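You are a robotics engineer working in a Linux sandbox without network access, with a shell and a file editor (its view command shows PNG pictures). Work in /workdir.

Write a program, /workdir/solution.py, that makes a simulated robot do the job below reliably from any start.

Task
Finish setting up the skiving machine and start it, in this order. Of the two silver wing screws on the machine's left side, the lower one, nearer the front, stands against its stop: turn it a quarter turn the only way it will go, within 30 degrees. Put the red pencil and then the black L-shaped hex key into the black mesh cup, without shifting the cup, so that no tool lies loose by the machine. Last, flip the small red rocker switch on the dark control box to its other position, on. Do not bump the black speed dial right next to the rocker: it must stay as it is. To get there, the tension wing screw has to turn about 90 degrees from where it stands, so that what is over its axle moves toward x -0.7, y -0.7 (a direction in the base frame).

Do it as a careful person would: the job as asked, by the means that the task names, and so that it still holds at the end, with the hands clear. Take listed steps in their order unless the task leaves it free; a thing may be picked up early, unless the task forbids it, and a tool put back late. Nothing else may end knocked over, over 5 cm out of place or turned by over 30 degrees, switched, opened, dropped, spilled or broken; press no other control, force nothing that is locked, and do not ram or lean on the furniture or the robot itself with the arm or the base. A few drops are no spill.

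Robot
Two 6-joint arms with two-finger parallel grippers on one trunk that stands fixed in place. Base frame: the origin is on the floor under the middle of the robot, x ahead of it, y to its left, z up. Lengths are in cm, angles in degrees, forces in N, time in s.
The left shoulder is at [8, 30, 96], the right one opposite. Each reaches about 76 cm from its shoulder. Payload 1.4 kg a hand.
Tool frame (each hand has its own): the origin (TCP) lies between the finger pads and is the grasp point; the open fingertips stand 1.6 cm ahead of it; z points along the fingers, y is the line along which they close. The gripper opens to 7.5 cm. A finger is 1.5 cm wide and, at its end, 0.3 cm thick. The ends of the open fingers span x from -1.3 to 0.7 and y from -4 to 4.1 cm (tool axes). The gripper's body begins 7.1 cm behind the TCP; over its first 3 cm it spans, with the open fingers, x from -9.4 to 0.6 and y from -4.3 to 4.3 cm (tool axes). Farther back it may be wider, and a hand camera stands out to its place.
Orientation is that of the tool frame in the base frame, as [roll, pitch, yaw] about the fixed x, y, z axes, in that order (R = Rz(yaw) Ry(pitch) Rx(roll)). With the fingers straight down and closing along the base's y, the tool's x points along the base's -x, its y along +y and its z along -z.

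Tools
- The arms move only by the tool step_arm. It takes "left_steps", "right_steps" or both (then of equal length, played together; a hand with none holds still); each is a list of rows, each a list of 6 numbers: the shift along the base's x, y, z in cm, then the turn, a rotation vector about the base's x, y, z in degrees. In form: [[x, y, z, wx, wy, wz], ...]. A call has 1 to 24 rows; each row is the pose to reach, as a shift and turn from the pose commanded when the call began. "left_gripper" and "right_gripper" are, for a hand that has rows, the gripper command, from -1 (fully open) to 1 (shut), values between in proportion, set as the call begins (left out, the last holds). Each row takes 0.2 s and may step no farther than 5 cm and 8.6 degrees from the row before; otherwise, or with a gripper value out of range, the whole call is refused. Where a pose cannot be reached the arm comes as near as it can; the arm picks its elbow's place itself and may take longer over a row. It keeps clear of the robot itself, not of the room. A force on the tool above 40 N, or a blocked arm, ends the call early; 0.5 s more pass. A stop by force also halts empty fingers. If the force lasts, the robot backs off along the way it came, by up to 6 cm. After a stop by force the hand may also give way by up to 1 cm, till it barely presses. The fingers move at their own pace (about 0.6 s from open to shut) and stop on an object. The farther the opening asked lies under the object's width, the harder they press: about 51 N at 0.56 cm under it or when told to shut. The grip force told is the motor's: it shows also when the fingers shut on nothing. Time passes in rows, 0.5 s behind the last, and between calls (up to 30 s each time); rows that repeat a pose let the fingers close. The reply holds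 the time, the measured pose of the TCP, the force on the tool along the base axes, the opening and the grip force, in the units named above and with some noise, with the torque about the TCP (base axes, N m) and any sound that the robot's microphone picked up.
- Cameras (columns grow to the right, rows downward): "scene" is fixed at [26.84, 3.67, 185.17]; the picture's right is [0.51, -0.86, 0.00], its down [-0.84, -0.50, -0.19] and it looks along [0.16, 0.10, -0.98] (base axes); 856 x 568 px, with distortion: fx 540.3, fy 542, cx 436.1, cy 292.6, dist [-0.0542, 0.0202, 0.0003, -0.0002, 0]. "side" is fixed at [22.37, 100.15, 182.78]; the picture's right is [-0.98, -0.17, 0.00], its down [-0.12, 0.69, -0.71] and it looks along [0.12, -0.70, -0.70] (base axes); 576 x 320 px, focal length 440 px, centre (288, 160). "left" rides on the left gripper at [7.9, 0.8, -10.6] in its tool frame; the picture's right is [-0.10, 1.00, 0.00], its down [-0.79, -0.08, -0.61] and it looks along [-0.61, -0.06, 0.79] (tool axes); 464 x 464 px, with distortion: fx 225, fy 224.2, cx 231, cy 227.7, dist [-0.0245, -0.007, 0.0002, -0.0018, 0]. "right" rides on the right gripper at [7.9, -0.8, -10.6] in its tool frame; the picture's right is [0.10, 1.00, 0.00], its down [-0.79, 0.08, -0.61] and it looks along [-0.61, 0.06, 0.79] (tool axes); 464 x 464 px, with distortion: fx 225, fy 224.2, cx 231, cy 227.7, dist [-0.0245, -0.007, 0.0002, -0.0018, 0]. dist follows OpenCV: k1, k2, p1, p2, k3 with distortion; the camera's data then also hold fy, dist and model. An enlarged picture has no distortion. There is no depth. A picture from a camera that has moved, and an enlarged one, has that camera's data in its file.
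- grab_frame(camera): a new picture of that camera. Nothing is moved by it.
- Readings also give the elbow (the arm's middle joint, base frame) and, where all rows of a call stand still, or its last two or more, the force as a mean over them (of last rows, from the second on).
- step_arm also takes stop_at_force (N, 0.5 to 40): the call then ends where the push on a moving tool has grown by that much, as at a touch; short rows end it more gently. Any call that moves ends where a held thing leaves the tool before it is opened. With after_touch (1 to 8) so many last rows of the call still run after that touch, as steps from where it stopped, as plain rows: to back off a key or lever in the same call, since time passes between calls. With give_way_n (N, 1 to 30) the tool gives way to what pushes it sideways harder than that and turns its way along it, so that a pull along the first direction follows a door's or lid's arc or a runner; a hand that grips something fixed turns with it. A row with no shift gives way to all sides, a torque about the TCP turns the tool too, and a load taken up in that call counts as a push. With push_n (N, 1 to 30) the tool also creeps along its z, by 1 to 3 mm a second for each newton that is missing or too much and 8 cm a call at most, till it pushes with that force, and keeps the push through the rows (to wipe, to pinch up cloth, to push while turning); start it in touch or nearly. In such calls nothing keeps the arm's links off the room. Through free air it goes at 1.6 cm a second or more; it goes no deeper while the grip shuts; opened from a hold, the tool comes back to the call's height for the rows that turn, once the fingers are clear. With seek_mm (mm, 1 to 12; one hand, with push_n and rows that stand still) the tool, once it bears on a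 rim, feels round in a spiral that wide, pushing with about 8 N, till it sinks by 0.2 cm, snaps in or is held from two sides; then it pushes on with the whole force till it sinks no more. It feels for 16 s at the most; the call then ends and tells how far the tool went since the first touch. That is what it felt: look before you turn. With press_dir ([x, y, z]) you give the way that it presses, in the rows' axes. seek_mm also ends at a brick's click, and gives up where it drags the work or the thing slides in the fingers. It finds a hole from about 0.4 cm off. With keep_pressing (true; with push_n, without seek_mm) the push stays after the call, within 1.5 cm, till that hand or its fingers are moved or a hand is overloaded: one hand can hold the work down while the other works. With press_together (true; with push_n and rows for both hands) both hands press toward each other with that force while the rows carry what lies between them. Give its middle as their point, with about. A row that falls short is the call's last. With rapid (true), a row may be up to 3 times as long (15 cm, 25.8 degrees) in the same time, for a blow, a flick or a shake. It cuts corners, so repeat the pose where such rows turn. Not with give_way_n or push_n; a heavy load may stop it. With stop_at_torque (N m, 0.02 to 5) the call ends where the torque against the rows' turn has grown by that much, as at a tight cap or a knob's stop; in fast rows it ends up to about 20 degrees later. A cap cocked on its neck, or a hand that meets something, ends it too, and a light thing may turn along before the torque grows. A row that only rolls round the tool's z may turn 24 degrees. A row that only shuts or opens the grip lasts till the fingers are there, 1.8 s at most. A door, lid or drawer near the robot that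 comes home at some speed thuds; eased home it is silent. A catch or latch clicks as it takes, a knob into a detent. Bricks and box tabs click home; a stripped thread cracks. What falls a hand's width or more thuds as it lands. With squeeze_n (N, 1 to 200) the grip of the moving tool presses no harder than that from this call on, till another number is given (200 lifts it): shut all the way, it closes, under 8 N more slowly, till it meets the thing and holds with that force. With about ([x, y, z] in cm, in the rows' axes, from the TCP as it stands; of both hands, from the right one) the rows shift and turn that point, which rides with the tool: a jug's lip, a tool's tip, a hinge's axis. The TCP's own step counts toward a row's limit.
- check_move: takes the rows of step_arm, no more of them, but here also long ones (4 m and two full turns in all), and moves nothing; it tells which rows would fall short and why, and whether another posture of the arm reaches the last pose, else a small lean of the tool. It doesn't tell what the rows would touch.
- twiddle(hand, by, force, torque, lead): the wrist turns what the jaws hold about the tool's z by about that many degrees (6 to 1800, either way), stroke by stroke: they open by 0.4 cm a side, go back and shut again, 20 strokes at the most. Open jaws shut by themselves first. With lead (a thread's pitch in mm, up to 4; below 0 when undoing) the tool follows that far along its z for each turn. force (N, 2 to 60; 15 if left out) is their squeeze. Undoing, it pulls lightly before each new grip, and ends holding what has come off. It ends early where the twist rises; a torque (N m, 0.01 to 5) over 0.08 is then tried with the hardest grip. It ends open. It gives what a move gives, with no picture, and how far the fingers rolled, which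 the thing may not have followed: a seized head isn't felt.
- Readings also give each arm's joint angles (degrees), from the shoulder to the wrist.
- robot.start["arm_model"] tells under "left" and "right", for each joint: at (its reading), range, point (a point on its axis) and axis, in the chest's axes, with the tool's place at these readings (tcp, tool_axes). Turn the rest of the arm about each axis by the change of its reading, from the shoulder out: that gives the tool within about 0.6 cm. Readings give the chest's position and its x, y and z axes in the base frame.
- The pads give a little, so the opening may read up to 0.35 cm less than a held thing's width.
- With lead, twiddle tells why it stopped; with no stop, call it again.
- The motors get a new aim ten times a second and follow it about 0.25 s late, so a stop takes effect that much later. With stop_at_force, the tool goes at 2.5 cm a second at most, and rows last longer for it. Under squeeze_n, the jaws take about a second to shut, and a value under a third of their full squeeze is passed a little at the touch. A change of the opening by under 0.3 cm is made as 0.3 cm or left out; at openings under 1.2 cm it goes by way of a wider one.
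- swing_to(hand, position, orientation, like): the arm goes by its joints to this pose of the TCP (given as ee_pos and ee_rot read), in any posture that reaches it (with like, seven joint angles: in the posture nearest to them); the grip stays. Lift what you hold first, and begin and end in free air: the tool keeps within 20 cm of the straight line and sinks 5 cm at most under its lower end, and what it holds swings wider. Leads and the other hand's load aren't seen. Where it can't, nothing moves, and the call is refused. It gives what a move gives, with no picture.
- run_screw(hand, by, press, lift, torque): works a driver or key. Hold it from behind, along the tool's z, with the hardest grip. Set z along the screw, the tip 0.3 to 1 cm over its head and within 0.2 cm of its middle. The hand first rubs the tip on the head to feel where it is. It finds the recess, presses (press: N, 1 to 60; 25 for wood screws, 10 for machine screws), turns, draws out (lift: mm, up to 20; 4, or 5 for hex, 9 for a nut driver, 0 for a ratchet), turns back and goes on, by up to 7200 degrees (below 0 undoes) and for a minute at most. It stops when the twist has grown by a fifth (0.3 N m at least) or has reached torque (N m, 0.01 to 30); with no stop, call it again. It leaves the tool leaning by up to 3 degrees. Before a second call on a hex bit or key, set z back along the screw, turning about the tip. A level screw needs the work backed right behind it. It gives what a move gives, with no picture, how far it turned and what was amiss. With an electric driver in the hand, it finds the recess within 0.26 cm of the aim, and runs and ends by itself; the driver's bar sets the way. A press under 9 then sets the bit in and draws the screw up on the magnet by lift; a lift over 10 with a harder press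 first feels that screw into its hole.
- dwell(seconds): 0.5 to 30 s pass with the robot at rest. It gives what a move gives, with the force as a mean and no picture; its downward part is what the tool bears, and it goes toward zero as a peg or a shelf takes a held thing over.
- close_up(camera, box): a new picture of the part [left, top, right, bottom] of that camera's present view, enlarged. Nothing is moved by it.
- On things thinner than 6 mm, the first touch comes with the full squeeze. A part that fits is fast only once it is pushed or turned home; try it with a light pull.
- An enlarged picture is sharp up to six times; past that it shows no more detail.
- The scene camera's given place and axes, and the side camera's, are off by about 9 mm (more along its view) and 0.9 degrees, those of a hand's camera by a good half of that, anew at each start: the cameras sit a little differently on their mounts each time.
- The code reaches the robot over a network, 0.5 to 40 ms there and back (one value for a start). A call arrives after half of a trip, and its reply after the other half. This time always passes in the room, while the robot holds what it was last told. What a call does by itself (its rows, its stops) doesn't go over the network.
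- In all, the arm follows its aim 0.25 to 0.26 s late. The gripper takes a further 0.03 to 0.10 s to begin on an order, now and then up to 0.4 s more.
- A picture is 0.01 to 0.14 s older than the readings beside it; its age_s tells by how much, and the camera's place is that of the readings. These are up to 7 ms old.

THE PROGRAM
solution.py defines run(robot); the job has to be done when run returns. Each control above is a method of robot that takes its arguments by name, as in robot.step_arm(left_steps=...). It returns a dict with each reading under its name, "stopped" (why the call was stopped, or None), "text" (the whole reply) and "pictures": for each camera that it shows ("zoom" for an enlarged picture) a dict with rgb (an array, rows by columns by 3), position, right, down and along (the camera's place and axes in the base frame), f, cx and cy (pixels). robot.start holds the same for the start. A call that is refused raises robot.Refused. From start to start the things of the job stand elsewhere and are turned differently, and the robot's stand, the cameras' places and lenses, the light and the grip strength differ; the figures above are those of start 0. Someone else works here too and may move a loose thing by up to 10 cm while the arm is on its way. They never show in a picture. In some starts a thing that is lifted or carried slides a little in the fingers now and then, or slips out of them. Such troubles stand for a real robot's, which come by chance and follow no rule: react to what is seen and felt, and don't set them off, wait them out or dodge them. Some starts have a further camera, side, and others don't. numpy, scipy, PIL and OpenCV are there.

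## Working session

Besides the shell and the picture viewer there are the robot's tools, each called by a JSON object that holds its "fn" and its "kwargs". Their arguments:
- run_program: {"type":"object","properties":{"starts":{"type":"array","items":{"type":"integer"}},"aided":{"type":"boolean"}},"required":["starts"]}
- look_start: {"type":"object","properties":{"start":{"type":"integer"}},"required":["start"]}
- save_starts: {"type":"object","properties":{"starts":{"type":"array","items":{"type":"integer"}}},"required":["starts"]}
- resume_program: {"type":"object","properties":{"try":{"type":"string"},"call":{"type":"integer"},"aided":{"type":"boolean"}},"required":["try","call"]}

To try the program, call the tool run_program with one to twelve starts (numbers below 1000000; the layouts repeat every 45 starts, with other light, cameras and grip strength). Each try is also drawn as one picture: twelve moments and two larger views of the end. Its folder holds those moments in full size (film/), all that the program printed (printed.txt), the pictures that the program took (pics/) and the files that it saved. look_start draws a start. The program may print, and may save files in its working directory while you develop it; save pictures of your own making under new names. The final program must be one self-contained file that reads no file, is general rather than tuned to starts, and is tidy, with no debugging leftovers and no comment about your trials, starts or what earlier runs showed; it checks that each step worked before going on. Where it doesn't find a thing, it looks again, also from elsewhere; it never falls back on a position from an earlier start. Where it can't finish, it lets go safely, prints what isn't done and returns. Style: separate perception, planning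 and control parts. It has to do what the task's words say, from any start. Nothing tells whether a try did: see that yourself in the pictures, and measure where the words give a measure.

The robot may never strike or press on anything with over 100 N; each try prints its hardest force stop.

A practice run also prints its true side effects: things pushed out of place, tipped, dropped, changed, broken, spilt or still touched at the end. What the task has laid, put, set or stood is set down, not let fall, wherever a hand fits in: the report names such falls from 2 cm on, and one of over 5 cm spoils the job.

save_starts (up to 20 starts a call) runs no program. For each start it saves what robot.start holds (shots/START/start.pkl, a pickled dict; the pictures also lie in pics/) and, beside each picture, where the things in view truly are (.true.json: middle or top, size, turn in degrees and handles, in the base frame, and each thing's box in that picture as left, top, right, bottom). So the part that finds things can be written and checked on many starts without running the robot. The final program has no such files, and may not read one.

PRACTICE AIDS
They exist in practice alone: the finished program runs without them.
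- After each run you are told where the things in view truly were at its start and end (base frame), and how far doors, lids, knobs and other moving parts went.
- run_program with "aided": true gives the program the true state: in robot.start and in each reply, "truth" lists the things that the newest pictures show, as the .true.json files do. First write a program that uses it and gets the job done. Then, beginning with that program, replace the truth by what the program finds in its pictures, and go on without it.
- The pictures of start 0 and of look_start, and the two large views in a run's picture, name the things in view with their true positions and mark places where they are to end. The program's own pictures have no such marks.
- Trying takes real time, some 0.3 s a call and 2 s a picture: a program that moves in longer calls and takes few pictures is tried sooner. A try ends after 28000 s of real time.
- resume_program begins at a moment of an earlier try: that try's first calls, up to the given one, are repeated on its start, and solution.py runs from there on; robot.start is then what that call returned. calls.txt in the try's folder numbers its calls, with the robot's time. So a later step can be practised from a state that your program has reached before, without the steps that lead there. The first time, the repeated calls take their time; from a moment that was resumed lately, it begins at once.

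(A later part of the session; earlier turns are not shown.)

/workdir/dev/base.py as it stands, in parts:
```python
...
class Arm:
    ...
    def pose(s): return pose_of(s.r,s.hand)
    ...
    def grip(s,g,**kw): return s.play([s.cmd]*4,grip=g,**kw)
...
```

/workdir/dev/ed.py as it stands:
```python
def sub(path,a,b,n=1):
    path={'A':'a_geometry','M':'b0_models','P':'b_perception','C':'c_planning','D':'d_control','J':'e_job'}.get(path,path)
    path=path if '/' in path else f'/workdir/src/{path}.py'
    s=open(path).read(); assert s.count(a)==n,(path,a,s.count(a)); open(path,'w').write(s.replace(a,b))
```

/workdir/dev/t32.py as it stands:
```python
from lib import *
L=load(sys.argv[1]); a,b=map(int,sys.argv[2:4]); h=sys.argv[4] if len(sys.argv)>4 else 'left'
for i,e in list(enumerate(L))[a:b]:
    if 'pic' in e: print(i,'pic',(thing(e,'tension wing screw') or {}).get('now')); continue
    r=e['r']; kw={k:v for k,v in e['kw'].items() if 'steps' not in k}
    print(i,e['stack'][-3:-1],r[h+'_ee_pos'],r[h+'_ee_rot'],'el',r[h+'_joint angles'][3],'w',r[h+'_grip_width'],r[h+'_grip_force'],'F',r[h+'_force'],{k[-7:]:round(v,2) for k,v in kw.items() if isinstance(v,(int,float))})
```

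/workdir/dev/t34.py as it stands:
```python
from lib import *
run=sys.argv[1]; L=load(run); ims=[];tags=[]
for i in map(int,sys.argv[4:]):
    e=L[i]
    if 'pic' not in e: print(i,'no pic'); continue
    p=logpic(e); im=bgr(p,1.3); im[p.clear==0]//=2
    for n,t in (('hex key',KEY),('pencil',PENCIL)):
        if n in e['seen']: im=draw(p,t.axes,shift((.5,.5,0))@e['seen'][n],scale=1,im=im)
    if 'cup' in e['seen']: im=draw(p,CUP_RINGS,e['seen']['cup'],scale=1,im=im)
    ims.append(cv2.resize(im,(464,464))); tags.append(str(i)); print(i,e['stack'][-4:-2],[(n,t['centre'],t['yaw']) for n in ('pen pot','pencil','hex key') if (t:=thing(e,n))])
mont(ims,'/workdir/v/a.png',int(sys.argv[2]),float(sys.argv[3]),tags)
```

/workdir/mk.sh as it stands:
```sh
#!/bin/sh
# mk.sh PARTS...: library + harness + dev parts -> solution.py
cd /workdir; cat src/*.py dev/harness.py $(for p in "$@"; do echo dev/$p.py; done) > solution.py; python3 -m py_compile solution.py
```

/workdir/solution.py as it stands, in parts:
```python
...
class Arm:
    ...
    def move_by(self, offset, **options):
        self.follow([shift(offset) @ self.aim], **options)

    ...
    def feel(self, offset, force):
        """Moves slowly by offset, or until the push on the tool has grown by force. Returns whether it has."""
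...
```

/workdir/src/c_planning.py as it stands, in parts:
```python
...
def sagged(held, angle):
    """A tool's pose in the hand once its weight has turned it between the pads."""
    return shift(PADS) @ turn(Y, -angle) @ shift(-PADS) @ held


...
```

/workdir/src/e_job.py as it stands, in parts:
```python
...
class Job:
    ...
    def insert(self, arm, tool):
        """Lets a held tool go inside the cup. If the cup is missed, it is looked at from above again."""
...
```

{"fn": "run_program", "kwargs": {"starts": [7,46,15,23,38,39], "aided": true}}

```text
start 7: the program ran to its end; ended at 627 s after 314 calls; force stops 0; side effects: none; picture: runs/030_start7/film.png
truly, at the start (base frame, cm): tension wing screw middle [75.9, 14.5, 83.3], turned to -180.0 degrees (shut -180.0, open 180.0); pencil middle [31.5, 16.7, 78.4], turned -84.0 degrees; pen pot middle [33.5, -10.0, 82.9], turned -37.0 degrees; hex key middle [22.3, 0.2, 78.2], turned 20.0 degrees; skiver switch middle [53.2, -32.3, 83.1], turned to 9.0 degrees (shut 9.0, open -9.0); speed dial middle [53.0, -37.4, 83.4], turned to -45.0 degrees (shut -45.0, open 45.0); brown leather middle [46.4, 27.8, 78.4], turned to -0.0 degrees (shut 0.0, open 80.0); tan leather pocket middle [49.5, 28.0, 78.4], turned -86.0 degrees; chestnut leather offcut middle [45.7, -20.0, 78.1], turned -140.0 degrees; brown leather middle [52.5, 28.2, 78.4], turned to -0.0 degrees (shut 0.0, open 80.0); brown leather middle [56.5, 28.9, 78.4], turned to -0.0 degrees (shut 0.0, open 80.0); chestnut trial strip middle [51.0, 17.5, 78.1], turned -94.0 degrees; chestnut leather pocket middle [59.5, 28.5, 78.4], turned -97.0 degrees; tan leather offcut middle [44.2, 8.0, 78.1], turned -60.0 degrees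; brown leather middle [62.5, 28.1, 78.4], turned to -0.0 degrees (shut 0.0, open 80.0); roller tilt knob middle [60.9, 12.3, 82.9], turned to 0.0 degrees (shut -180.0, open 180.0)
truly, at the end (base frame, cm): tension wing screw middle [75.9, 14.5, 83.3], turned to -89.8 degrees (shut -180.0, open 180.0); pencil middle [34.0, -8.3, 85.5], turned -84.0 degrees; pen pot middle [33.5, -9.9, 82.9], turned -37.0 degrees; hex key middle [33.2, -8.4, 83.2], turned -105.0 degrees; skiver switch middle [53.2, -32.3, 83.1], turned to -9.0 degrees (shut 9.0, open -9.0); speed dial middle [53.0, -37.4, 83.4], turned to -45.0 degrees (shut -45.0, open 45.0); burnishing wheel middle [63.0, -50.8, 87.5], turned to 0.0 degrees (shut 0.0, open 360.0); brown leather middle [46.4, 27.8, 78.4], turned to -0.0 degrees (shut 0.0, open 80.0)
truly, parts that move: tension wing screw turns from -180 (shut) to 180 (open) degrees: -180 at the start, -180 to -89.8 on the way, -89.8 at the end; skiver switch turns from 9 (shut) to -9 (open) degrees: 9 at the start, -9 to 9 on the way, -9 at the end; speed dial turns from -45 (shut) to 45 (open) degrees: -45 at the start, -45 to -45 on the way, -45 at the end; brown leather turns from 0 (shut) to 80 (open) degrees: -0 at the start, -0 to -0 on the way, -0 at the end; brown leather turns from 0 (shut) to 80 (open) degrees: -0 at the start, -0 to -0 on the way, -0 at the end; brown leather turns from 0 (shut) to 80 (open) degrees: -0 at the start, -0 to -0 on the way, -0 at the end; brown leather turns from 0 (shut) to 80 (open) degrees: -0 at the start, -0 to -0 on the way, -0 at the end; roller tilt knob turns from -180 (shut) to 180 (open) degrees: 0 at the start, 0 to 0 on the way, 0 at the end
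All done.

start 46: the program ran to its end; ended at 571 s after 295 calls; force stops 0; side effects: none; picture: runs/030_start46/film.png
truly, at the start (base frame, cm): tension wing screw middle [75.9, 14.5, 83.3], turned to -180.0 degrees (shut -180.0, open 180.0); pencil middle [26.2, 15.5, 78.4], turned -24.0 degrees; pen pot middle [33.7, -24.2, 82.9], turned -158.0 degrees; hex key middle [20.3, 0.9, 78.2], turned -101.0 degrees; skiver switch middle [53.2, -32.3, 83.1], turned to 9.0 degrees (shut 9.0, open -9.0); speed dial middle [53.0, -37.4, 83.4], turned to -45.0 degrees (shut -45.0, open 45.0); brown leather middle [46.4, 27.8, 78.4], turned to -0.0 degrees (shut 0.0, open 80.0); tan leather pocket middle [49.5, 28.0, 78.4], turned -86.0 degrees; chestnut leather offcut middle [45.3, -20.0, 78.1], turned -140.0 degrees; brown leather middle [52.5, 28.2, 78.4], turned to -0.0 degrees (shut 0.0, open 80.0); brown leather middle [56.5, 28.9, 78.4], turned to -0.0 degrees (shut 0.0, open 80.0); chestnut trial strip middle [51.0, 17.5, 78.1], turned -94.0 degrees; chestnut leather pocket middle [59.5, 28.5, 78.4], turned -97.0 degrees; tan leather offcut middle [43.8, 8.0, 78.1], turned -60.0 degrees; brown leather middle [62.5, 28.1, 78.4], turned to -0.0 degrees (shut 0.0, open 80.0); roller tilt knob middle [60.9, 12.3, 82.9], turned to 0.0 degrees (shut -180.0, open 180.0)
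truly, at the end (base frame, cm): tension wing screw middle [75.9, 14.5, 83.3], turned to -94.5 degrees (shut -180.0, open 180.0); pencil middle [32.9, -22.8, 85.6], turned 114.0 degrees; pen pot middle [33.7, -24.2, 82.9], turned -158.0 degrees; hex key middle [33.0, -22.9, 83.0], turned -29.0 degrees; skiver switch middle [53.2, -32.3, 83.1], turned to -9.0 degrees (shut 9.0, open -9.0); speed dial middle [53.0, -37.4, 83.4], turned to -45.0 degrees (shut -45.0, open 45.0); brown leather middle [46.4, 27.8, 78.4], turned to -0.0 degrees (shut 0.0, open 80.0); burnishing wheel middle [63.0, -50.8, 87.5], turned to 0.0 degrees (shut 0.0, open 360.0)
truly, parts that move: tension wing screw turns from -180 (shut) to 180 (open) degrees: -180 at the start, -180 to -76.5 on the way, -94.5 at the end; skiver switch turns from 9 (shut) to -9 (open) degrees: 9 at the start, -9 to 9 on the way, -9 at the end; speed dial turns from -45 (shut) to 45 (open) degrees: -45 at the start, -45 to -45 on the way, -45 at the end; brown leather turns from 0 (shut) to 80 (open) degrees: -0 at the start, -0 to -0 on the way, -0 at the end; brown leather turns from 0 (shut) to 80 (open) degrees: -0 at the start, -0 to -0 on the way, -0 at the end; brown leather turns from 0 (shut) to 80 (open) degrees: -0 at the start, -0 to -0 on the way, 0 at the end; brown leather turns from 0 (shut) to 80 (open) degrees: -0 at the start, -0 to -0 on the way, 0 at the end; roller tilt knob turns from -180 (shut) to 180 (open) degrees: 0 at the start, 0 to 0 on the way, 0 at the end
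All done.

start 15: the program ran to its end; ended at 719 s after 373 calls; force stops 0; side effects: none; picture: runs/030_start15/film.png
truly, at the start (base frame, cm): tension wing screw middle [75.9, 9.5, 83.3], turned to -180.0 degrees (shut -180.0, open 180.0); pencil middle [35.7, -4.6, 78.4], turned -113.0 degrees; pen pot middle [43.6, -18.4, 82.9], turned -90.0 degrees; hex key middle [20.7, -10.5, 78.2], turned -76.0 degrees; skiver switch middle [53.2, -37.3, 83.1], turned to 9.0 degrees (shut 9.0, open -9.0); speed dial middle [53.0, -42.4, 83.4], turned to -45.0 degrees (shut -45.0, open 45.0); brown leather middle [46.4, 22.8, 78.4], turned to -0.0 degrees (shut 0.0, open 80.0); tan leather pocket middle [49.5, 23.0, 78.4], turned -86.0 degrees; brown leather middle [52.5, 23.2, 78.4], turned to -0.0 degrees (shut 0.0, open 80.0); brown leather middle [56.5, 23.9, 78.4], turned to -0.0 degrees (shut 0.0, open 80.0); chestnut leather offcut middle [58.4, -25.0, 78.1], turned -140.0 degrees; chestnut leather pocket middle [59.5, 23.5, 78.4], turned -97.0 degrees; chestnut trial strip middle [51.0, 12.5, 78.1], turned -94.0 degrees; brown leather middle [62.5, 23.1, 78.4], turned to -0.0 degrees (shut 0.0, open 80.0); gridded work mat middle [59.5, 43.5, 78.1], turned -90.0 degrees; spindle feed knob middle [60.8, -15.5, 80.8], turned to 0.0 degrees (shut -180.0, open 180.0)
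truly, at the end (base frame, cm): tension wing screw middle [75.9, 9.5, 83.3], turned to -85.8 degrees (shut -180.0, open 180.0); pencil middle [42.4, -17.2, 85.5], turned -65.0 degrees; pen pot middle [43.6, -18.4, 82.9], turned -90.0 degrees; hex key middle [43.1, -17.2, 82.9], turned -10.0 degrees; skiver switch middle [53.2, -37.3, 83.1], turned to -9.0 degrees (shut 9.0, open -9.0); speed dial middle [53.0, -42.4, 83.4], turned to -45.0 degrees (shut -45.0, open 45.0)
truly, parts that move: tension wing screw turns from -180 (shut) to 180 (open) degrees: -180 at the start, -180 to -78.5 on the way, -85.8 at the end; skiver switch turns from 9 (shut) to -9 (open) degrees: 9 at the start, -9 to 9 on the way, -9 at the end; speed dial turns from -45 (shut) to 45 (open) degrees: -45 at the start, -45 to -45 on the way, -45 at the end; brown leather turns from 0 (shut) to 80 (open) degrees: -0 at the start, -0 to -0 on the way, -0 at the end; brown leather turns from 0 (shut) to 80 (open) degrees: -0 at the start, -0 to -0 on the way, -0 at the end; brown leather turns from 0 (shut) to 80 (open) degrees: -0 at the start, -0 to -0 on the way, -0 at the end; brown leather turns from 0 (shut) to 80 (open) degrees: -0 at the start, -0 to -0 on the way, -0 at the end; spindle feed knob turns from -180 (shut) to 180 (open) degrees: 0 at the start, 0 to 0 on the way, 0 at the end
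All done.

start 23: the program ran to its end; ended at 523 s after 274 calls; force stops 0; side effects: none; picture: runs/030_start23/film.png
truly, at the start (base frame, cm): tension wing screw middle [75.9, 9.5, 83.3], turned to -180.0 degrees (shut -180.0, open 180.0); pencil middle [39.7, -5.8, 78.4], turned 38.0 degrees; pen pot middle [35.1, -19.9, 82.9], turned -60.0 degrees; hex key middle [19.8, -12.4, 78.2], turned -91.0 degrees; skiver switch middle [53.2, -37.3, 83.1], turned to 9.0 degrees (shut 9.0, open -9.0); speed dial middle [53.0, -42.4, 83.4], turned to -45.0 degrees (shut -45.0, open 45.0); brown leather middle [46.4, 22.8, 78.4], turned to -0.0 degrees (shut 0.0, open 80.0); chestnut leather offcut middle [50.7, -25.0, 78.1], turned -140.0 degrees; tan leather pocket middle [49.5, 23.0, 78.4], turned -86.0 degrees; brown leather middle [52.5, 23.2, 78.4], turned to -0.0 degrees (shut 0.0, open 80.0); brown leather middle [56.5, 23.9, 78.4], turned to -0.0 degrees (shut 0.0, open 80.0); chestnut leather pocket middle [59.5, 23.5, 78.4], turned -97.0 degrees; chestnut trial strip middle [51.0, 12.5, 78.1], turned -94.0 degrees; brown leather middle [62.5, 23.1, 78.4], turned to -0.0 degrees (shut 0.0, open 80.0); gridded work mat middle [59.5, 43.5, 78.1], turned -90.0 degrees; spindle feed knob middle [60.8, -15.5, 80.8], turned to 0.0 degrees (shut -180.0, open 180.0)
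truly, at the end (base frame, cm): tension wing screw middle [75.9, 9.5, 83.3], turned to -84.2 degrees (shut -180.0, open 180.0); pencil middle [36.8, -18.7, 85.7], turned -106.0 degrees; pen pot middle [35.1, -19.8, 82.9], turned -60.0 degrees; hex key middle [35.2, -18.5, 83.0], turned -178.0 degrees; skiver switch middle [53.2, -37.3, 83.1], turned to -9.0 degrees (shut 9.0, open -9.0); speed dial middle [53.0, -42.4, 83.4], turned to -45.0 degrees (shut -45.0, open 45.0)
truly, parts that move: tension wing screw turns from -180 (shut) to 180 (open) degrees: -180 at the start, -180 to -84.2 on the way, -84.2 at the end; skiver switch turns from 9 (shut) to -9 (open) degrees: 9 at the start, -9 to 9 on the way, -9 at the end; speed dial turns from -45 (shut) to 45 (open) degrees: -45 at the start, -45 to -45 on the way, -45 at the end; brown leather turns from 0 (shut) to 80 (open) degrees: -0 at the start, -0 to -0 on the way, -0 at the end; brown leather turns from 0 (shut) to 80 (open) degrees: -0 at the start, -0 to -0 on the way, -0 at the end; brown leather turns from 0 (shut) to 80 (open) degrees: -0 at the start, -0 to -0 on the way, -0 at the end; brown leather turns from 0 (shut) to 80 (open) degrees: -0 at the start, -0 to -0 on the way, -0 at the end; spindle feed knob turns from -180 (shut) to 180 (open) degrees: 0 at the start, 0 to 0 on the way, 0 at the end
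All done.

start 38: the program ran to its end; ended at 513 s after 265 calls; force stops 0; side effects: none; picture: runs/030_start38/film.png
truly, at the start (base frame, cm): tension wing screw middle [75.9, 14.5, 83.3], turned to -180.0 degrees (shut -180.0, open 180.0); pencil middle [33.8, 13.9, 78.4], turned -144.0 degrees; pen pot middle [36.1, -8.0, 82.9], turned 119.0 degrees; hex key middle [21.2, 1.5, 78.2], turned -90.0 degrees; skiver switch middle [53.2, -32.3, 83.1], turned to 9.0 degrees (shut 9.0, open -9.0); speed dial middle [53.0, -37.4, 83.4], turned to -45.0 degrees (shut -45.0, open 45.0); brown leather middle [46.4, 27.8, 78.4], turned to -0.0 degrees (shut 0.0, open 80.0); tan leather pocket middle [49.5, 28.0, 78.4], turned -86.0 degrees; chestnut leather offcut middle [46.4, -20.0, 78.1], turned -140.0 degrees; brown leather middle [52.5, 28.2, 78.4], turned to -0.0 degrees (shut 0.0, open 80.0); brown leather middle [56.5, 28.9, 78.4], turned to -0.0 degrees (shut 0.0, open 80.0); chestnut trial strip middle [51.0, 17.5, 78.1], turned -94.0 degrees; chestnut leather pocket middle [59.5, 28.5, 78.4], turned -97.0 degrees; brown leather middle [62.5, 28.1, 78.4], turned to -0.0 degrees (shut 0.0, open 80.0); tan leather offcut middle [44.9, 8.0, 78.1], turned -60.0 degrees; roller tilt knob middle [60.9, 12.3, 82.9], turned to 0.0 degrees (shut -180.0, open 180.0)
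truly, at the end (base frame, cm): tension wing screw middle [75.9, 14.5, 83.3], turned to -81.0 degrees (shut -180.0, open 180.0); pencil middle [35.1, -6.6, 85.5], turned -78.0 degrees; pen pot middle [36.1, -8.0, 82.9], turned 119.0 degrees; hex key middle [36.1, -8.0, 82.0], turned 28.0 degrees; skiver switch middle [53.2, -32.3, 83.1], turned to -9.0 degrees (shut 9.0, open -9.0); speed dial middle [53.0, -37.4, 83.4], turned to -45.0 degrees (shut -45.0, open 45.0); burnishing wheel middle [63.0, -50.8, 87.5], turned to 0.0 degrees (shut 0.0, open 360.0); brown leather middle [46.5, 27.7, 78.4], turned to -0.0 degrees (shut 0.0, open 80.0)
truly, parts that move: tension wing screw turns from -180 (shut) to 180 (open) degrees: -180 at the start, -180 to -81 on the way, -81 at the end; skiver switch turns from 9 (shut) to -9 (open) degrees: 9 at the start, -9 to 9 on the way, -9 at the end; speed dial turns from -45 (shut) to 45 (open) degrees: -45 at the start, -45 to -45 on the way, -45 at the end; brown leather turns from 0 (shut) to 80 (open) degrees: -0 at the start, -0 to -0 on the way, -0 at the end; brown leather turns from 0 (shut) to 80 (open) degrees: -0 at the start, -0 to -0 on the way, -0 at the end; brown leather turns from 0 (shut) to 80 (open) degrees: -0 at the start, -0 to -0 on the way, -0 at the end; brown leather turns from 0 (shut) to 80 (open) degrees: -0 at the start, -0 to -0 on the way, -0 at the end; roller tilt knob turns from -180 (shut) to 180 (open) degrees: 0 at the start, 0 to 0 on the way, 0 at the end
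All done.

start 39: the program ran to its end; ended at 753 s after 380 calls; force stops 0; side effects: none; picture: runs/030_start39/film.png
truly, at the start (base frame, cm): tension wing screw middle [75.9, 9.5, 83.3], turned to -180.0 degrees (shut -180.0, open 180.0); pencil middle [34.0, 9.5, 78.4], turned -18.0 degrees; pen pot middle [35.3, -20.7, 82.9], turned -84.0 degrees; hex key middle [19.4, -8.0, 78.2], turned 69.0 degrees; skiver switch middle [53.2, -37.3, 83.1], turned to 9.0 degrees (shut 9.0, open -9.0); speed dial middle [53.0, -42.4, 83.4], turned to -45.0 degrees (shut -45.0, open 45.0); brown leather middle [46.4, 22.8, 78.4], turned to -0.0 degrees (shut 0.0, open 80.0); tan leather pocket middle [49.5, 23.0, 78.4], turned -86.0 degrees; brown leather middle [52.5, 23.2, 78.4], turned to -0.0 degrees (shut 0.0, open 80.0); chestnut leather offcut middle [55.0, -22.2, 78.1], turned -140.0 degrees; brown leather middle [56.5, 23.9, 78.4], turned to -0.0 degrees (shut 0.0, open 80.0); chestnut leather pocket middle [59.5, 23.5, 78.4], turned -97.0 degrees; chestnut trial strip middle [51.0, 12.5, 78.1], turned -94.0 degrees; brown leather middle [62.5, 23.1, 78.4], turned to -0.0 degrees (shut 0.0, open 80.0); gridded work mat middle [59.5, 43.5, 78.1], turned -90.0 degrees; spindle feed knob middle [60.8, -15.5, 80.8], turned to 0.0 degrees (shut -180.0, open 180.0)
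truly, at the end (base frame, cm): tension wing screw middle [75.9, 9.5, 83.3], turned to -94.3 degrees (shut -180.0, open 180.0); pencil middle [34.3, -19.4, 85.5], turned -76.0 degrees; pen pot middle [35.3, -20.7, 82.9], turned -84.0 degrees; hex key middle [35.3, -20.7, 82.1], turned -14.0 degrees; skiver switch middle [53.2, -37.3, 83.1], turned to -9.0 degrees (shut 9.0, open -9.0); speed dial middle [53.0, -42.4, 83.4], turned to -45.0 degrees (shut -45.0, open 45.0)
truly, parts that move: tension wing screw turns from -180 (shut) to 180 (open) degrees: -180 at the start, -180 to -68.3 on the way, -94.3 at the end; skiver switch turns from 9 (shut) to -9 (open) degrees: 9 at the start, -9 to 9 on the way, -9 at the end; speed dial turns from -45 (shut) to 45 (open) degrees: -45 at the start, -45 to -45 on the way, -45 at the end; brown leather turns from 0 (shut) to 80 (open) degrees: -0 at the start, -0 to -0 on the way, -0 at the end; brown leather turns from 0 (shut) to 80 (open) degrees: -0 at the start, -0 to -0 on the way, -0 at the end; brown leather turns from 0 (shut) to 80 (open) degrees: -0 at the start, -0 to -0 on the way, -0 at the end; brown leather turns from 0 (shut) to 80 (open) degrees: -0 at the start, -0 to -0 on the way, -0 at the end; spindle feed knob turns from -180 (shut) to 180 (open) degrees: 0 at the start, 0 to 0 on the way, 0 at the end
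All done.
```

```bash
cd /workdir && cat > dev/tr.sh <<'EOF'
#!/bin/sh
# condensed traces
for d in /workdir/runs/$1_start*; do echo "== $(basename $d)"; grep -E "look_at_wings|STOP|setback|plan_handling|sagged.*True|insertion|look_into|cup . [a-z ]* = False|no face|= None \(|END|!! (lay|recover|put|press|rat)" $d/trace.txt | sed -E 's/ +/ /g; s/T\[[0-9., ]*83.3\]//' | cut -c1-${2:-110}; done
EOF
dev/tr.sh 030
```

```text
== 030_start15
25 look_at_wings = 4 ((4 0.99 0.66))  -180.0
64 STOP stopped in row 5 (left hand): the held thing left the tool; the commanded pose is now the measured one
67 !! ratchet stopped in row 5 (left hand): the held thing left the tool; the commanded pose is now the measur
75 look_at_wings = 74 ((74 1.34 0.67))  -111.3
119 look_at_wings = 118 ((118 1.16 0.79))  -78.5
170 look_at_wings = 100 ((100 1.27 0.81))  -85.8
192 spot R cup = None () T[43.6, -18.4, 82.9] -90.0 0 
194 spot R cup = None () T[43.6, -18.4, 82.9] -90.0 0 
196 spot R cup = None () T[43.6, -18.4, 82.9] -90.0 0 
208 plan_handling pencil = (L [-2. 0. 0. 20. 0. 0.] None 0.05) 
215 spot L pencil = None (0.49 0.56) T[32.5, 4.0, 78.4] -114.0 0 [78.0, 78.8]
215 setback the pencil is not where it was
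231 plan_handling pencil = (L [-2. 0. 0. 20. 0. 0.] None 0.05) 
246 insertion (<[ 43.1 -16.9 91.1] 161> 11.29 0.02) dip 7.0 gap 0.5
272 look_into_cup pencil = True (0.91 0.90) [-0.9 1.5 7.5] T[42.5, -17.1, 85.5] -68.0 119 [78.2, 92.8] T[43.6,
279 plan_handling hex key = (R [ 4.6 2.4 -90. 0. 0. 0. ] <[ 29.4 -22.7 78.2] -98> 3.68) 
306 plan_handling hex key = (R [-3.5 0. 0. 30. 0. 0. ] None 1.16) 
321 insertion (<[ 44.7 -18.4 88.5] -179> 11.23 1.30) dip 30.0 gap 0.6
349 look_into_cup hex key = True (0.90 0.63 0.88 0.52 0.90 0.93) [-1.2 1.3 7.5] T[42.4, -17.2, 85.5] -65.0 120
373 END cpu 88 t 719.3
== 030_start23
32 look_at_wings = 6 ((6 1.06 0.66))  -180.0
81 look_at_wings = 102 ((102 1.05 0.68))  -84.2
114 plan_handling pencil = (R [-2. 0. 0. 0. 0. 0.] None 0.37) 
122 setback the fingers do not get down to the bench
131 plan_handling pencil = (L [ 2. 0. 180. 30. -14. 0.] None 0.41) 
150 insertion (<[ 34.1 -17.4 91.1] 95> 11.09 0.03) dip 15.0 gap 0.7
176 look_into_cup pencil = True (0.92 0.92) [0.1 1.7 7.5] T[35.1, -18.3, 85.5] -86.0 115 [78.2, 92.8] T[35.1, 
183 plan_handling hex key = (R [ 4.6 2.4 -90. -10. 0. 0. ] <[39.7 -9.1 78.2] -41> 5.89) 
187 spot R hex key = None (0.45 0.21) T[19.8, -12.4, 78.2] -91.0 0 [78.0, 78.5]
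190 spot R hex key = None (0.27) T[19.8, -12.4, 78.2] -91.0 0 [78.0, 78.5]
213 plan_handling hex key = (R [-3.5 0. 0. 30. 0. 0. ] None 2.05) 
228 insertion (<[ 32.1 -19.5 90.1] 170> 10.13 2.18) dip 33.0 gap 1.7
252 look_into_cup hex key = True (0.91 0.98 0.91) [1.9 1.3 7.8] T[36.8, -18.7, 85.7] -106.0 101 [78.2, 93.2] T
274 END cpu 100 t 523.0
== 030_start38
25 look_at_wings = 6 ((6 1.17 0.59))  -180.0
74 look_at_wings = 104 ((104 1.21 0.64))  -81.0
109 plan_handling pencil = (L [-2. 0. 0. 20. 0. 0.] None 0.07) 
125 insertion (<[35.1 -5.1 91.1] 79> 11.30 0.00) dip 4.0 gap 0.5
151 look_into_cup pencil = True (0.94 0.93) [0.2 1.7 7.5] T[36.1, -6.5, 85.5] -90.0 118 [78.2, 92.7] T[36.1, -
162 plan_handling hex key = (R [ 4.6 2.4 -90. -10. 0. 0. ] <[28.3 11.6 78.2] -94> 4.50) 
167 spot R hex key = None (0.50 0.30) T[21.2, 1.5, 78.2] -90.0 0 [78.0, 78.5]
190 plan_handling hex key = (L [-3.5 0. 0. 30. 0. 0. ] None 2.04) 
208 insertion (<[36. -8.1 90. ] 160> 10.39 2.51) dip 28.0 gap 1.4
240 look_into_cup hex key = True (0.89 0.58 0.86 0.59 0.89 0.92) [-0.8 1.5 7.5] T[35.1, -6.6, 85.5] -78.0 122 
265 END cpu 63 t 512.5
== 030_start39
25 look_at_wings = 6 ((6 1.04 0.70))  -180.0
94 look_at_wings = 118 ((118 1.06 0.70))  -68.4
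128 look_at_wings = 92 ((92 1.13 0.67))  -94.3
163 plan_handling pencil = (R [-2. 0. 0. 20. 0. 0.] None 0.00) 
178 insertion (<[ 36.3 -19.5 91.3] -113> 11.27 0.00) dip 30.0 gap 0.5
203 look_into_cup pencil = True (0.96 0.92) [-0.2 1.7 7.5] T[35.0, -19.2, 85.5] -84.0 112 [78.2, 92.8] T[35.3,
210 plan_handling hex key = (L [ 4.6 2.4 90. 0. 0. 0. ] <[36.9 3. 78.2] 126> 4.42) 
237 plan_handling hex key = (R [-3.5 0. 0. 30. 0. 0. ] None 1.93) 
253 insertion (<[ 37. -21.1 89.4] 164> 10.13 2.04) dip 29.0 gap 1.7
292 look_into_cup hex key = False (0.92 0.61 0.84 0.76 0.87 0.77 0.82 0.52 0.83 0.65 0.85 0.77) [-1. 1.5 7.5] 
302 spot L hex key = None (0.65 0.58) T[35.3, -20.7, 82.1] -14.0 129 [78.3, 86.0]
305 spot L hex key = None (0.72 0.50) T[35.3, -20.7, 82.1] -14.0 129 [78.3, 86.0]
308 spot L hex key = None (0.58 0.40) T[35.3, -20.7, 82.1] -14.0 129 [78.3, 86.0]
311 spot R hex key = None (0.57) T[35.3, -20.7, 82.1] -14.0 129 [78.3, 86.0]
313 spot R hex key = None (0.36) T[35.3, -20.7, 82.1] -14.0 129 [78.3, 86.0]
315 spot R hex key = None (0.59) T[35.3, -20.7, 82.1] -14.0 129 [78.3, 86.0]
318 spot L hex key = None (0.57) T[35.3, -20.7, 82.1] -14.0 129 [78.3, 86.0]
321 spot R hex key = None (0.42) T[35.3, -20.7, 82.1] -14.0 129 [78.3, 86.0]
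323 spot R hex key = None (0.57) T[35.3, -20.7, 82.1] -14.0 129 [78.3, 86.0]
327 spot R hex key = None (0.64 0.29) T[35.3, -20.7, 82.1] -14.0 129 [78.3, 86.0]
329 spot R hex key = None (0.55) T[35.3, -20.7, 82.1] -14.0 129 [78.3, 86.0]
332 spot R hex key = None (0.60 0.54) T[35.3, -20.7, 82.1] -14.0 129 [78.3, 86.0]
336 spot L hex key = None (0.49) T[35.3, -20.7, 82.1] -14.0 129 [78.3, 86.0]
339 spot R hex key = None (0.46) T[35.3, -20.7, 82.1] -14.0 129 [78.3, 86.0]
341 spot R hex key = None (0.50) T[35.3, -20.7, 82.1] -14.0 129 [78.3, 86.0]
344 spot R hex key = None (0.28) T[35.3, -20.7, 82.1] -14.0 129 [78.3, 86.0]
346 spot R hex key = None (0.38) T[35.3, -20.7, 82.1] -14.0 129 [78.3, 86.0]
348 spot R hex key = None (0.59) T[35.3, -20.7, 82.1] -14.0 129 [78.3, 86.0]
352 spot L hex key = None (0.60 0.49) T[35.3, -20.7, 82.1] -14.0 129 [78.3, 86.0]
355 spot R hex key = None (0.41) T[35.3, -20.7, 82.1] -14.0 129 [78.3, 86.0]
358 spot R hex key = None (0.60 0.37) T[35.3, -20.7, 82.1] -14.0 129 [78.3, 86.0]
380 END cpu 92 t 753.4
== 030_start46
25 look_at_wings = 6 ((6 1.04 0.81))  -180.0
80 look_at_wings = 112 ((112 1.12 0.83))  -76.5
105 look_at_wings = 90 ((90 1.23 0.82))  -94.5
141 plan_handling pencil = (L [ 2. 0. 180. 20. 0. 0.] None 0.18) 
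156 insertion (<[ 33.1 -22.5 91.3] 168> 11.05 0.13) dip 13.0 gap 0.8
184 look_into_cup pencil = True (0.93 0.93) [-0.8 1.5 7.5] T[32.8, -22.8, 85.6] 114.0 126 [78.3, 92.8] T[33.7,
194 plan_handling hex key = (L [ 4.6 2.4 -90. 10. 0. 0. ] <[36.3 1.6 78.2] 121> 4.32) 
224 plan_handling hex key = (R [-3.5 0. 0. 30. 0. 0. ] None 1.79) 
241 insertion (<[ 34. -24.1 89.4] -179> 10.31 2.02) dip 28.0 gap 1.5
270 look_into_cup hex key = True (0.95 0.61 0.94 0.62 0.93 1.00) [-0.7 1.5 7.5] T[32.9, -22.8, 85.6] 114.0 126
295 END cpu 69 t 571.3
== 030_start7
25 look_at_wings = 6 ((6 0.90 0.49))  -180.0
80 look_at_wings = 94 ((94 1.06 0.63))  -89.8
115 plan_handling pencil = (L [-2. 0. 0. 20. 0. 0.] None 0.08) 
131 insertion (<[33.6 -7.8 90.9] 100> 11.11 0.08) dip 8.0 gap 0.7
159 look_into_cup pencil = True (0.95 0.93) [0.5 1.8 7.6] T[33.8, -8.4, 85.5] -83.0 125 [78.2, 92.8] T[33.5, -
170 plan_handling hex key = (L [ 2.2 0. 0. -10. 0. 0. ] <[28.9 9.1 78.2] 143> 3.77) 
179 STOP left hand out of reach, approached as far as the arm can: row 6 (row 6: the arm would meet the robot'
179 setback left hand out of reach, approached as far as the arm can: row 6 (row 6: the arm would meet the rob
191 plan_handling hex key = (L [ 2.2 0. 0. -10. 0. 0. ] <[33.6 10.6 78.2] 122> 3.79) 
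199 STOP left hand out of reach, approached as far as the arm can: row 6 (row 6: the arm would meet the robot'
199 setback left hand out of reach, approached as far as the arm can: row 6 (row 6: the arm would meet the rob
211 plan_handling hex key = (L [ 0. 0. 180. -20. 0. 0.] <[28.9 6.3 78.2] -113> 4.01) 
218 spot L hex key = None (0.70 0.54) T[22.3, 0.2, 78.2] 20.0 0 [78.0, 78.5]
240 plan_handling hex key = (L [-3.5 0. 0. 30. 0. 0. ] None 1.80) 
256 insertion (<[31.7 -9.4 89.7] 172> 10.40 1.84) dip 32.0 gap 1.4
283 look_into_cup hex key = True (0.92 0.92 0.92) [0.5 1.7 7.5] T[34.0, -8.3, 85.5] -84.0 125 [78.2, 92.8] T[3
314 END cpu 78 t 627.3
```

```bash
cd /workdir && grep STOP runs/030_start7/trace.txt | cut -c1-400; python3 dev/t32.py 030_start7 174 181 left;  python3 dev/t32.py 030_start23 115 124 right; sed -n '/^114/,/^122/p' runs/030_start23/trace.txt | cut -c1-200
```

```text
179     STOP left hand out of reach, approached as far as the arm can: row 6 (row 6: the arm would meet the robot's body; short by 0.7 cm and 0.0 degrees) <[24.4 -0.7 80.4] 24> aim-[-0.2  0.3 -0.2] w3.15 F[ 0.7 -0.6  2. ]
199     STOP left hand out of reach, approached as far as the arm can: row 6 (row 6: the arm would meet the robot's body; short by 0.3 cm and 0.0 degrees) <[24.5 -1.1 80.3] 21> aim-[-0.1  0.3 -0.2] w3.21 F[-0.2  0.4  2.4]
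174 ['follow', 'play'] [24.04, -1.44, 84.18] [177.5, 13.5, 20.7] el 106.0 w 3.15 0.0 F [0.9, 0.1, 1.5] {'gripper': 0.15}
175 pic -89.8
176 ['follow', 'play'] [24.02, -1.28, 82.27] [177.6, 13.6, 22.2] el 108.4 w 3.15 0.0 F [-1.1, 1.9, 2.8] {}
177 ['swing', 'play'] [23.78, -1.13, 82.14] [178.2, 13.5, 22.7] el 108.6 w 3.15 0.1 F [0.8, 0.8, 1.7] {}
178 ['follow', 'play'] [23.76, -1.15, 80.18] [178.3, 13.5, 22.8] el 110.1 w 3.15 0.0 F [0.7, -0.6, 2.0] {'t_force': 6}
179 ['follow', 'play'] [23.52, -0.84, 91.73] [179.9, 13.6, 23.1] el 94.7 w 3.15 0.0 F [1.4, 0.9, -2.1] {}
180 ['follow', 'play'] [23.57, -0.87, 91.98] [179.9, 13.7, 23.1] el 94.2 w 2.45 0.0 F [-0.4, 1.5, -1.6] {'gripper': 0.36}
115 pic -84.2
116 ['follow', 'play'] [41.17, -3.36, 84.26] [179.0, 3.1, -145.2] el 63.3 w 3.25 0.0 F [2.0, 0.8, 0.6] {'gripper': 0.15}
117 pic -84.2
118 ['follow', 'play'] [41.21, -3.26, 82.33] [179.0, 3.3, -145.2] el 65.7 w 3.25 0.1 F [-0.3, -1.0, 2.0] {}
119 ['follow', 'play'] [41.04, -3.27, 81.78] [178.9, 3.0, -145.2] el 66.3 w 3.25 0.0 F [1.5, 1.2, -0.6] {'t_force': 6}
120 ['follow', 'play'] [41.1, -3.28, 82.09] [179.0, 2.8, -145.2] el 65.4 w 3.25 0.1 F [0.8, 0.6, 0.2] {'t_force': 6}
121 ['follow', 'play'] [41.04, -3.32, 82.2] [179.0, 2.5, -145.2] el 65.2 w 3.25 0.1 F [-3.3, -3.0, 0.5] {'t_force': 6}
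122 ['follow', 'play'] [41.15, -3.25, 93.14] [179.0, 3.0, -145.0] el 42.0 w 3.25 0.1 F [-6.3, -3.9, -2.1] {}
123 ['follow', 'play'] [41.17, -3.17, 93.15] [179.1, 3.0, -145.0] el 41.2 w 2.35 0.1 F [-5.8, -4.9, -2.9] {'gripper': 0.36}
114   spot R cup = <[ 34.1 -20.1  78.5] 0> (80/0.87) T[35.1, -19.9, 82.9] -60.0 0 
114   plan_handling pencil = (R [-2.  0.  0.  0.  0.  0.] None 0.37) 
114   > pick_up R pencil [-2.  0.  0.  0.  0.  0.]
116    spot R pencil = <[38.6 -5.2 78.4] -141> (0.99) T[39.7, -5.8, 78.4] 38.0 0 [78.0, 78.8]
118    spot R pencil = <[38.6 -5.1 78.4] -141> (0.98) T[39.7, -5.8, 78.4] 38.0 0 [78.0, 78.8]
122     !! come_down the fingers do not get down to the bench
```

```bash
cd /workdir && python3 - <<'EOF'
import sys; sys.path.insert(0,'dev')
from ed import sub
sub('J','''        for _ in range(3):
            arm.feel((pose[2, 3] - 2.0 - arm.pose[2, 3]) * Z, 6)
''','''        for force in (6, 8, 11, 14):
            with suppress(Setback):
                arm.move_by((pose[2, 3] - 2.0 - arm.pose[2, 3]) * Z, step=0.7, stop_at_force=force)
''')
sub('J','''        arm.grip(0, press=0.7, squeeze_n=40)
''','''        with suppress(Setback):
            arm.grip(0, press=0.7, squeeze_n=40)
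''')
sub('D','''    def feel(self, offset, force):
        """Moves slowly by offset, or until the push on the tool has grown by force. Returns whether it has."""
        try:
            self.move_by(offset, step=0.7, stop_at_force=force)
        except Setback as stop:
            if "force on the tool changed" in str(stop):
                return True
            raise
        return False

''','')
EOF
grep -n feel src/*.py; python3 dev/t34.py 030_start15 3 1 191 193 195 197 198 200
```

```text
191 ['spot', 'look'] [('pen pot', [43.6, -18.4, 82.9], -90.0), ('pencil', [35.7, -4.6, 78.4], -113.0), ('hex key', [20.7, -10.5, 78.2], -76.0)]
193 ['spot', 'look'] [('pen pot', [43.6, -18.4, 82.9], -90.0), ('pencil', [35.7, -4.6, 78.4], -113.0), ('hex key', [20.7, -10.5, 78.2], -76.0)]
195 ['spot', 'look'] [('pen pot', [43.6, -18.4, 82.9], -90.0), ('pencil', [35.7, -4.6, 78.4], -113.0), ('hex key', [20.7, -10.5, 78.2], -76.0)]
197 ['spot', 'look'] [('pen pot', [43.6, -18.4, 82.9], -90.0), ('pencil', [35.7, -4.6, 78.4], -113.0), ('hex key', [20.7, -10.5, 78.2], -76.0)]
198 ['spot', 'look'] [('pen pot', [43.6, -18.4, 82.9], -90.0), ('pencil', [35.7, -4.6, 78.4], -113.0), ('hex key', [20.7, -10.5, 78.2], -76.0)]
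200 ['spot', 'look'] [('pen pot', [43.6, -18.4, 82.9], -90.0), ('pencil', [35.7, -4.6, 78.4], -113.0), ('hex key', [20.7, -10.5, 78.2], -76.0)]
```

View /workdir/v/a.png

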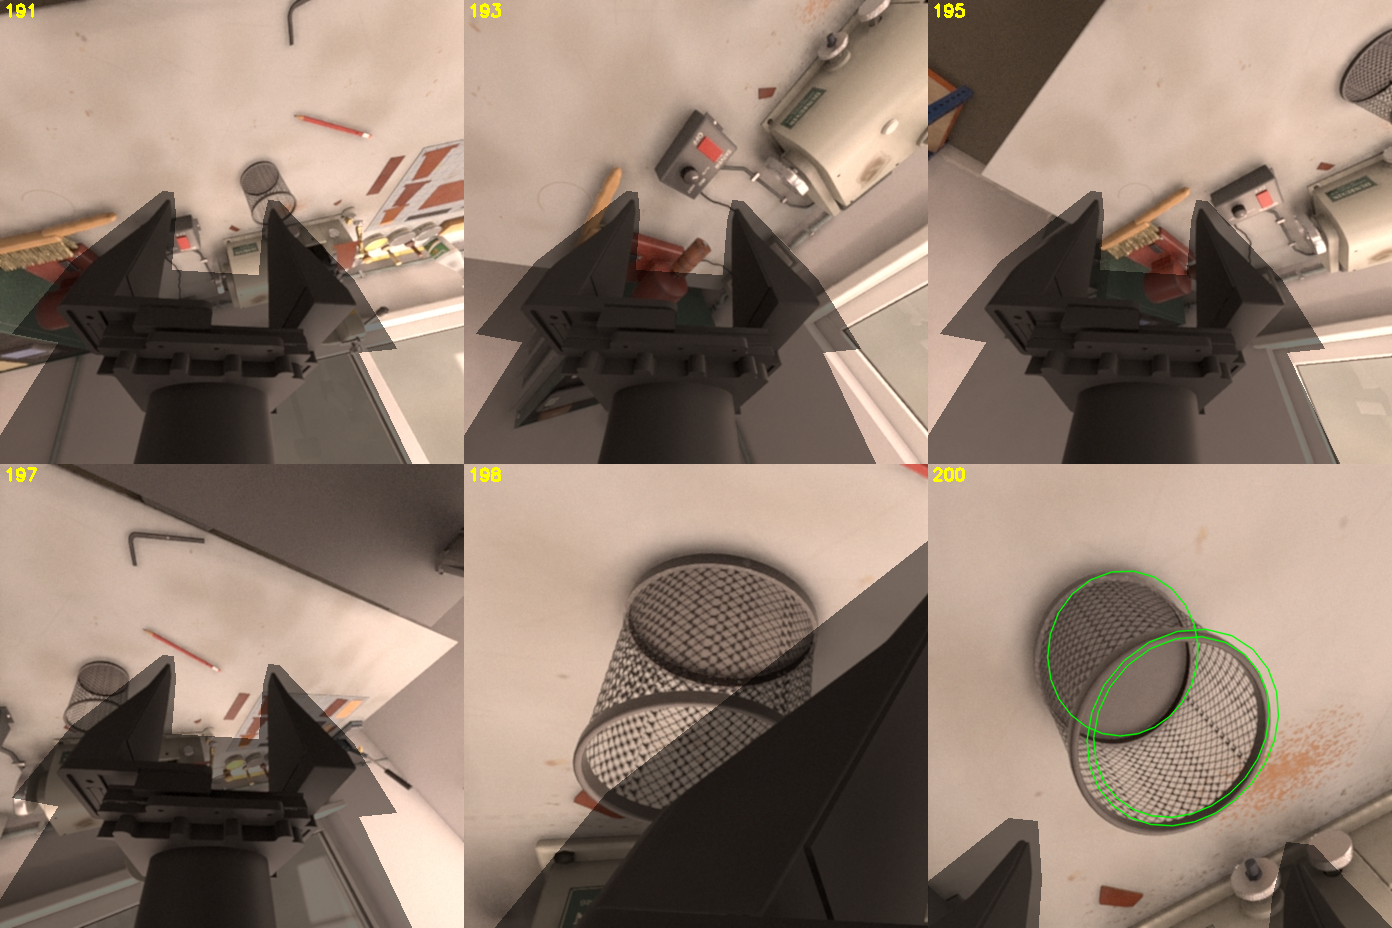

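```bash
cd /workdir && ./mk.sh none
```

```text
(no output)
```

```bash
cd /workdir && ls && wc -l src/*.py && cat mk.sh && cat dev/tr.sh
```

```text
__pycache__
dev
mk.sh
pics
runs
shots
solution.py
src
start0
v
  212 src/a_geometry.py
  107 src/b0_models.py
  474 src/b_perception.py
  346 src/c_planning.py
  149 src/d_control.py
  582 src/e_job.py
 1870 total
#!/bin/sh
# mk.sh PARTS...: library + harness + dev parts -> solution.py
cd /workdir; cat src/*.py dev/harness.py $(for p in "$@"; do echo dev/$p.py; done) > solution.py; python3 -m py_compile solution.py
#!/bin/sh
# condensed traces
for d in /workdir/runs/$1_start*; do echo "== $(basename $d)"; grep -E "look_at_wings|STOP|setback|plan_handling|sagged.*True|insertion|look_into|cup . [a-z ]* = False|no face|= None \(|END|!! (lay|recover|put|press|rat)" $d/trace.txt | sed -E 's/ +/ /g; s/T\[[0-9., ]*83.3\]//' | cut -c1-${2:-110}; done
```

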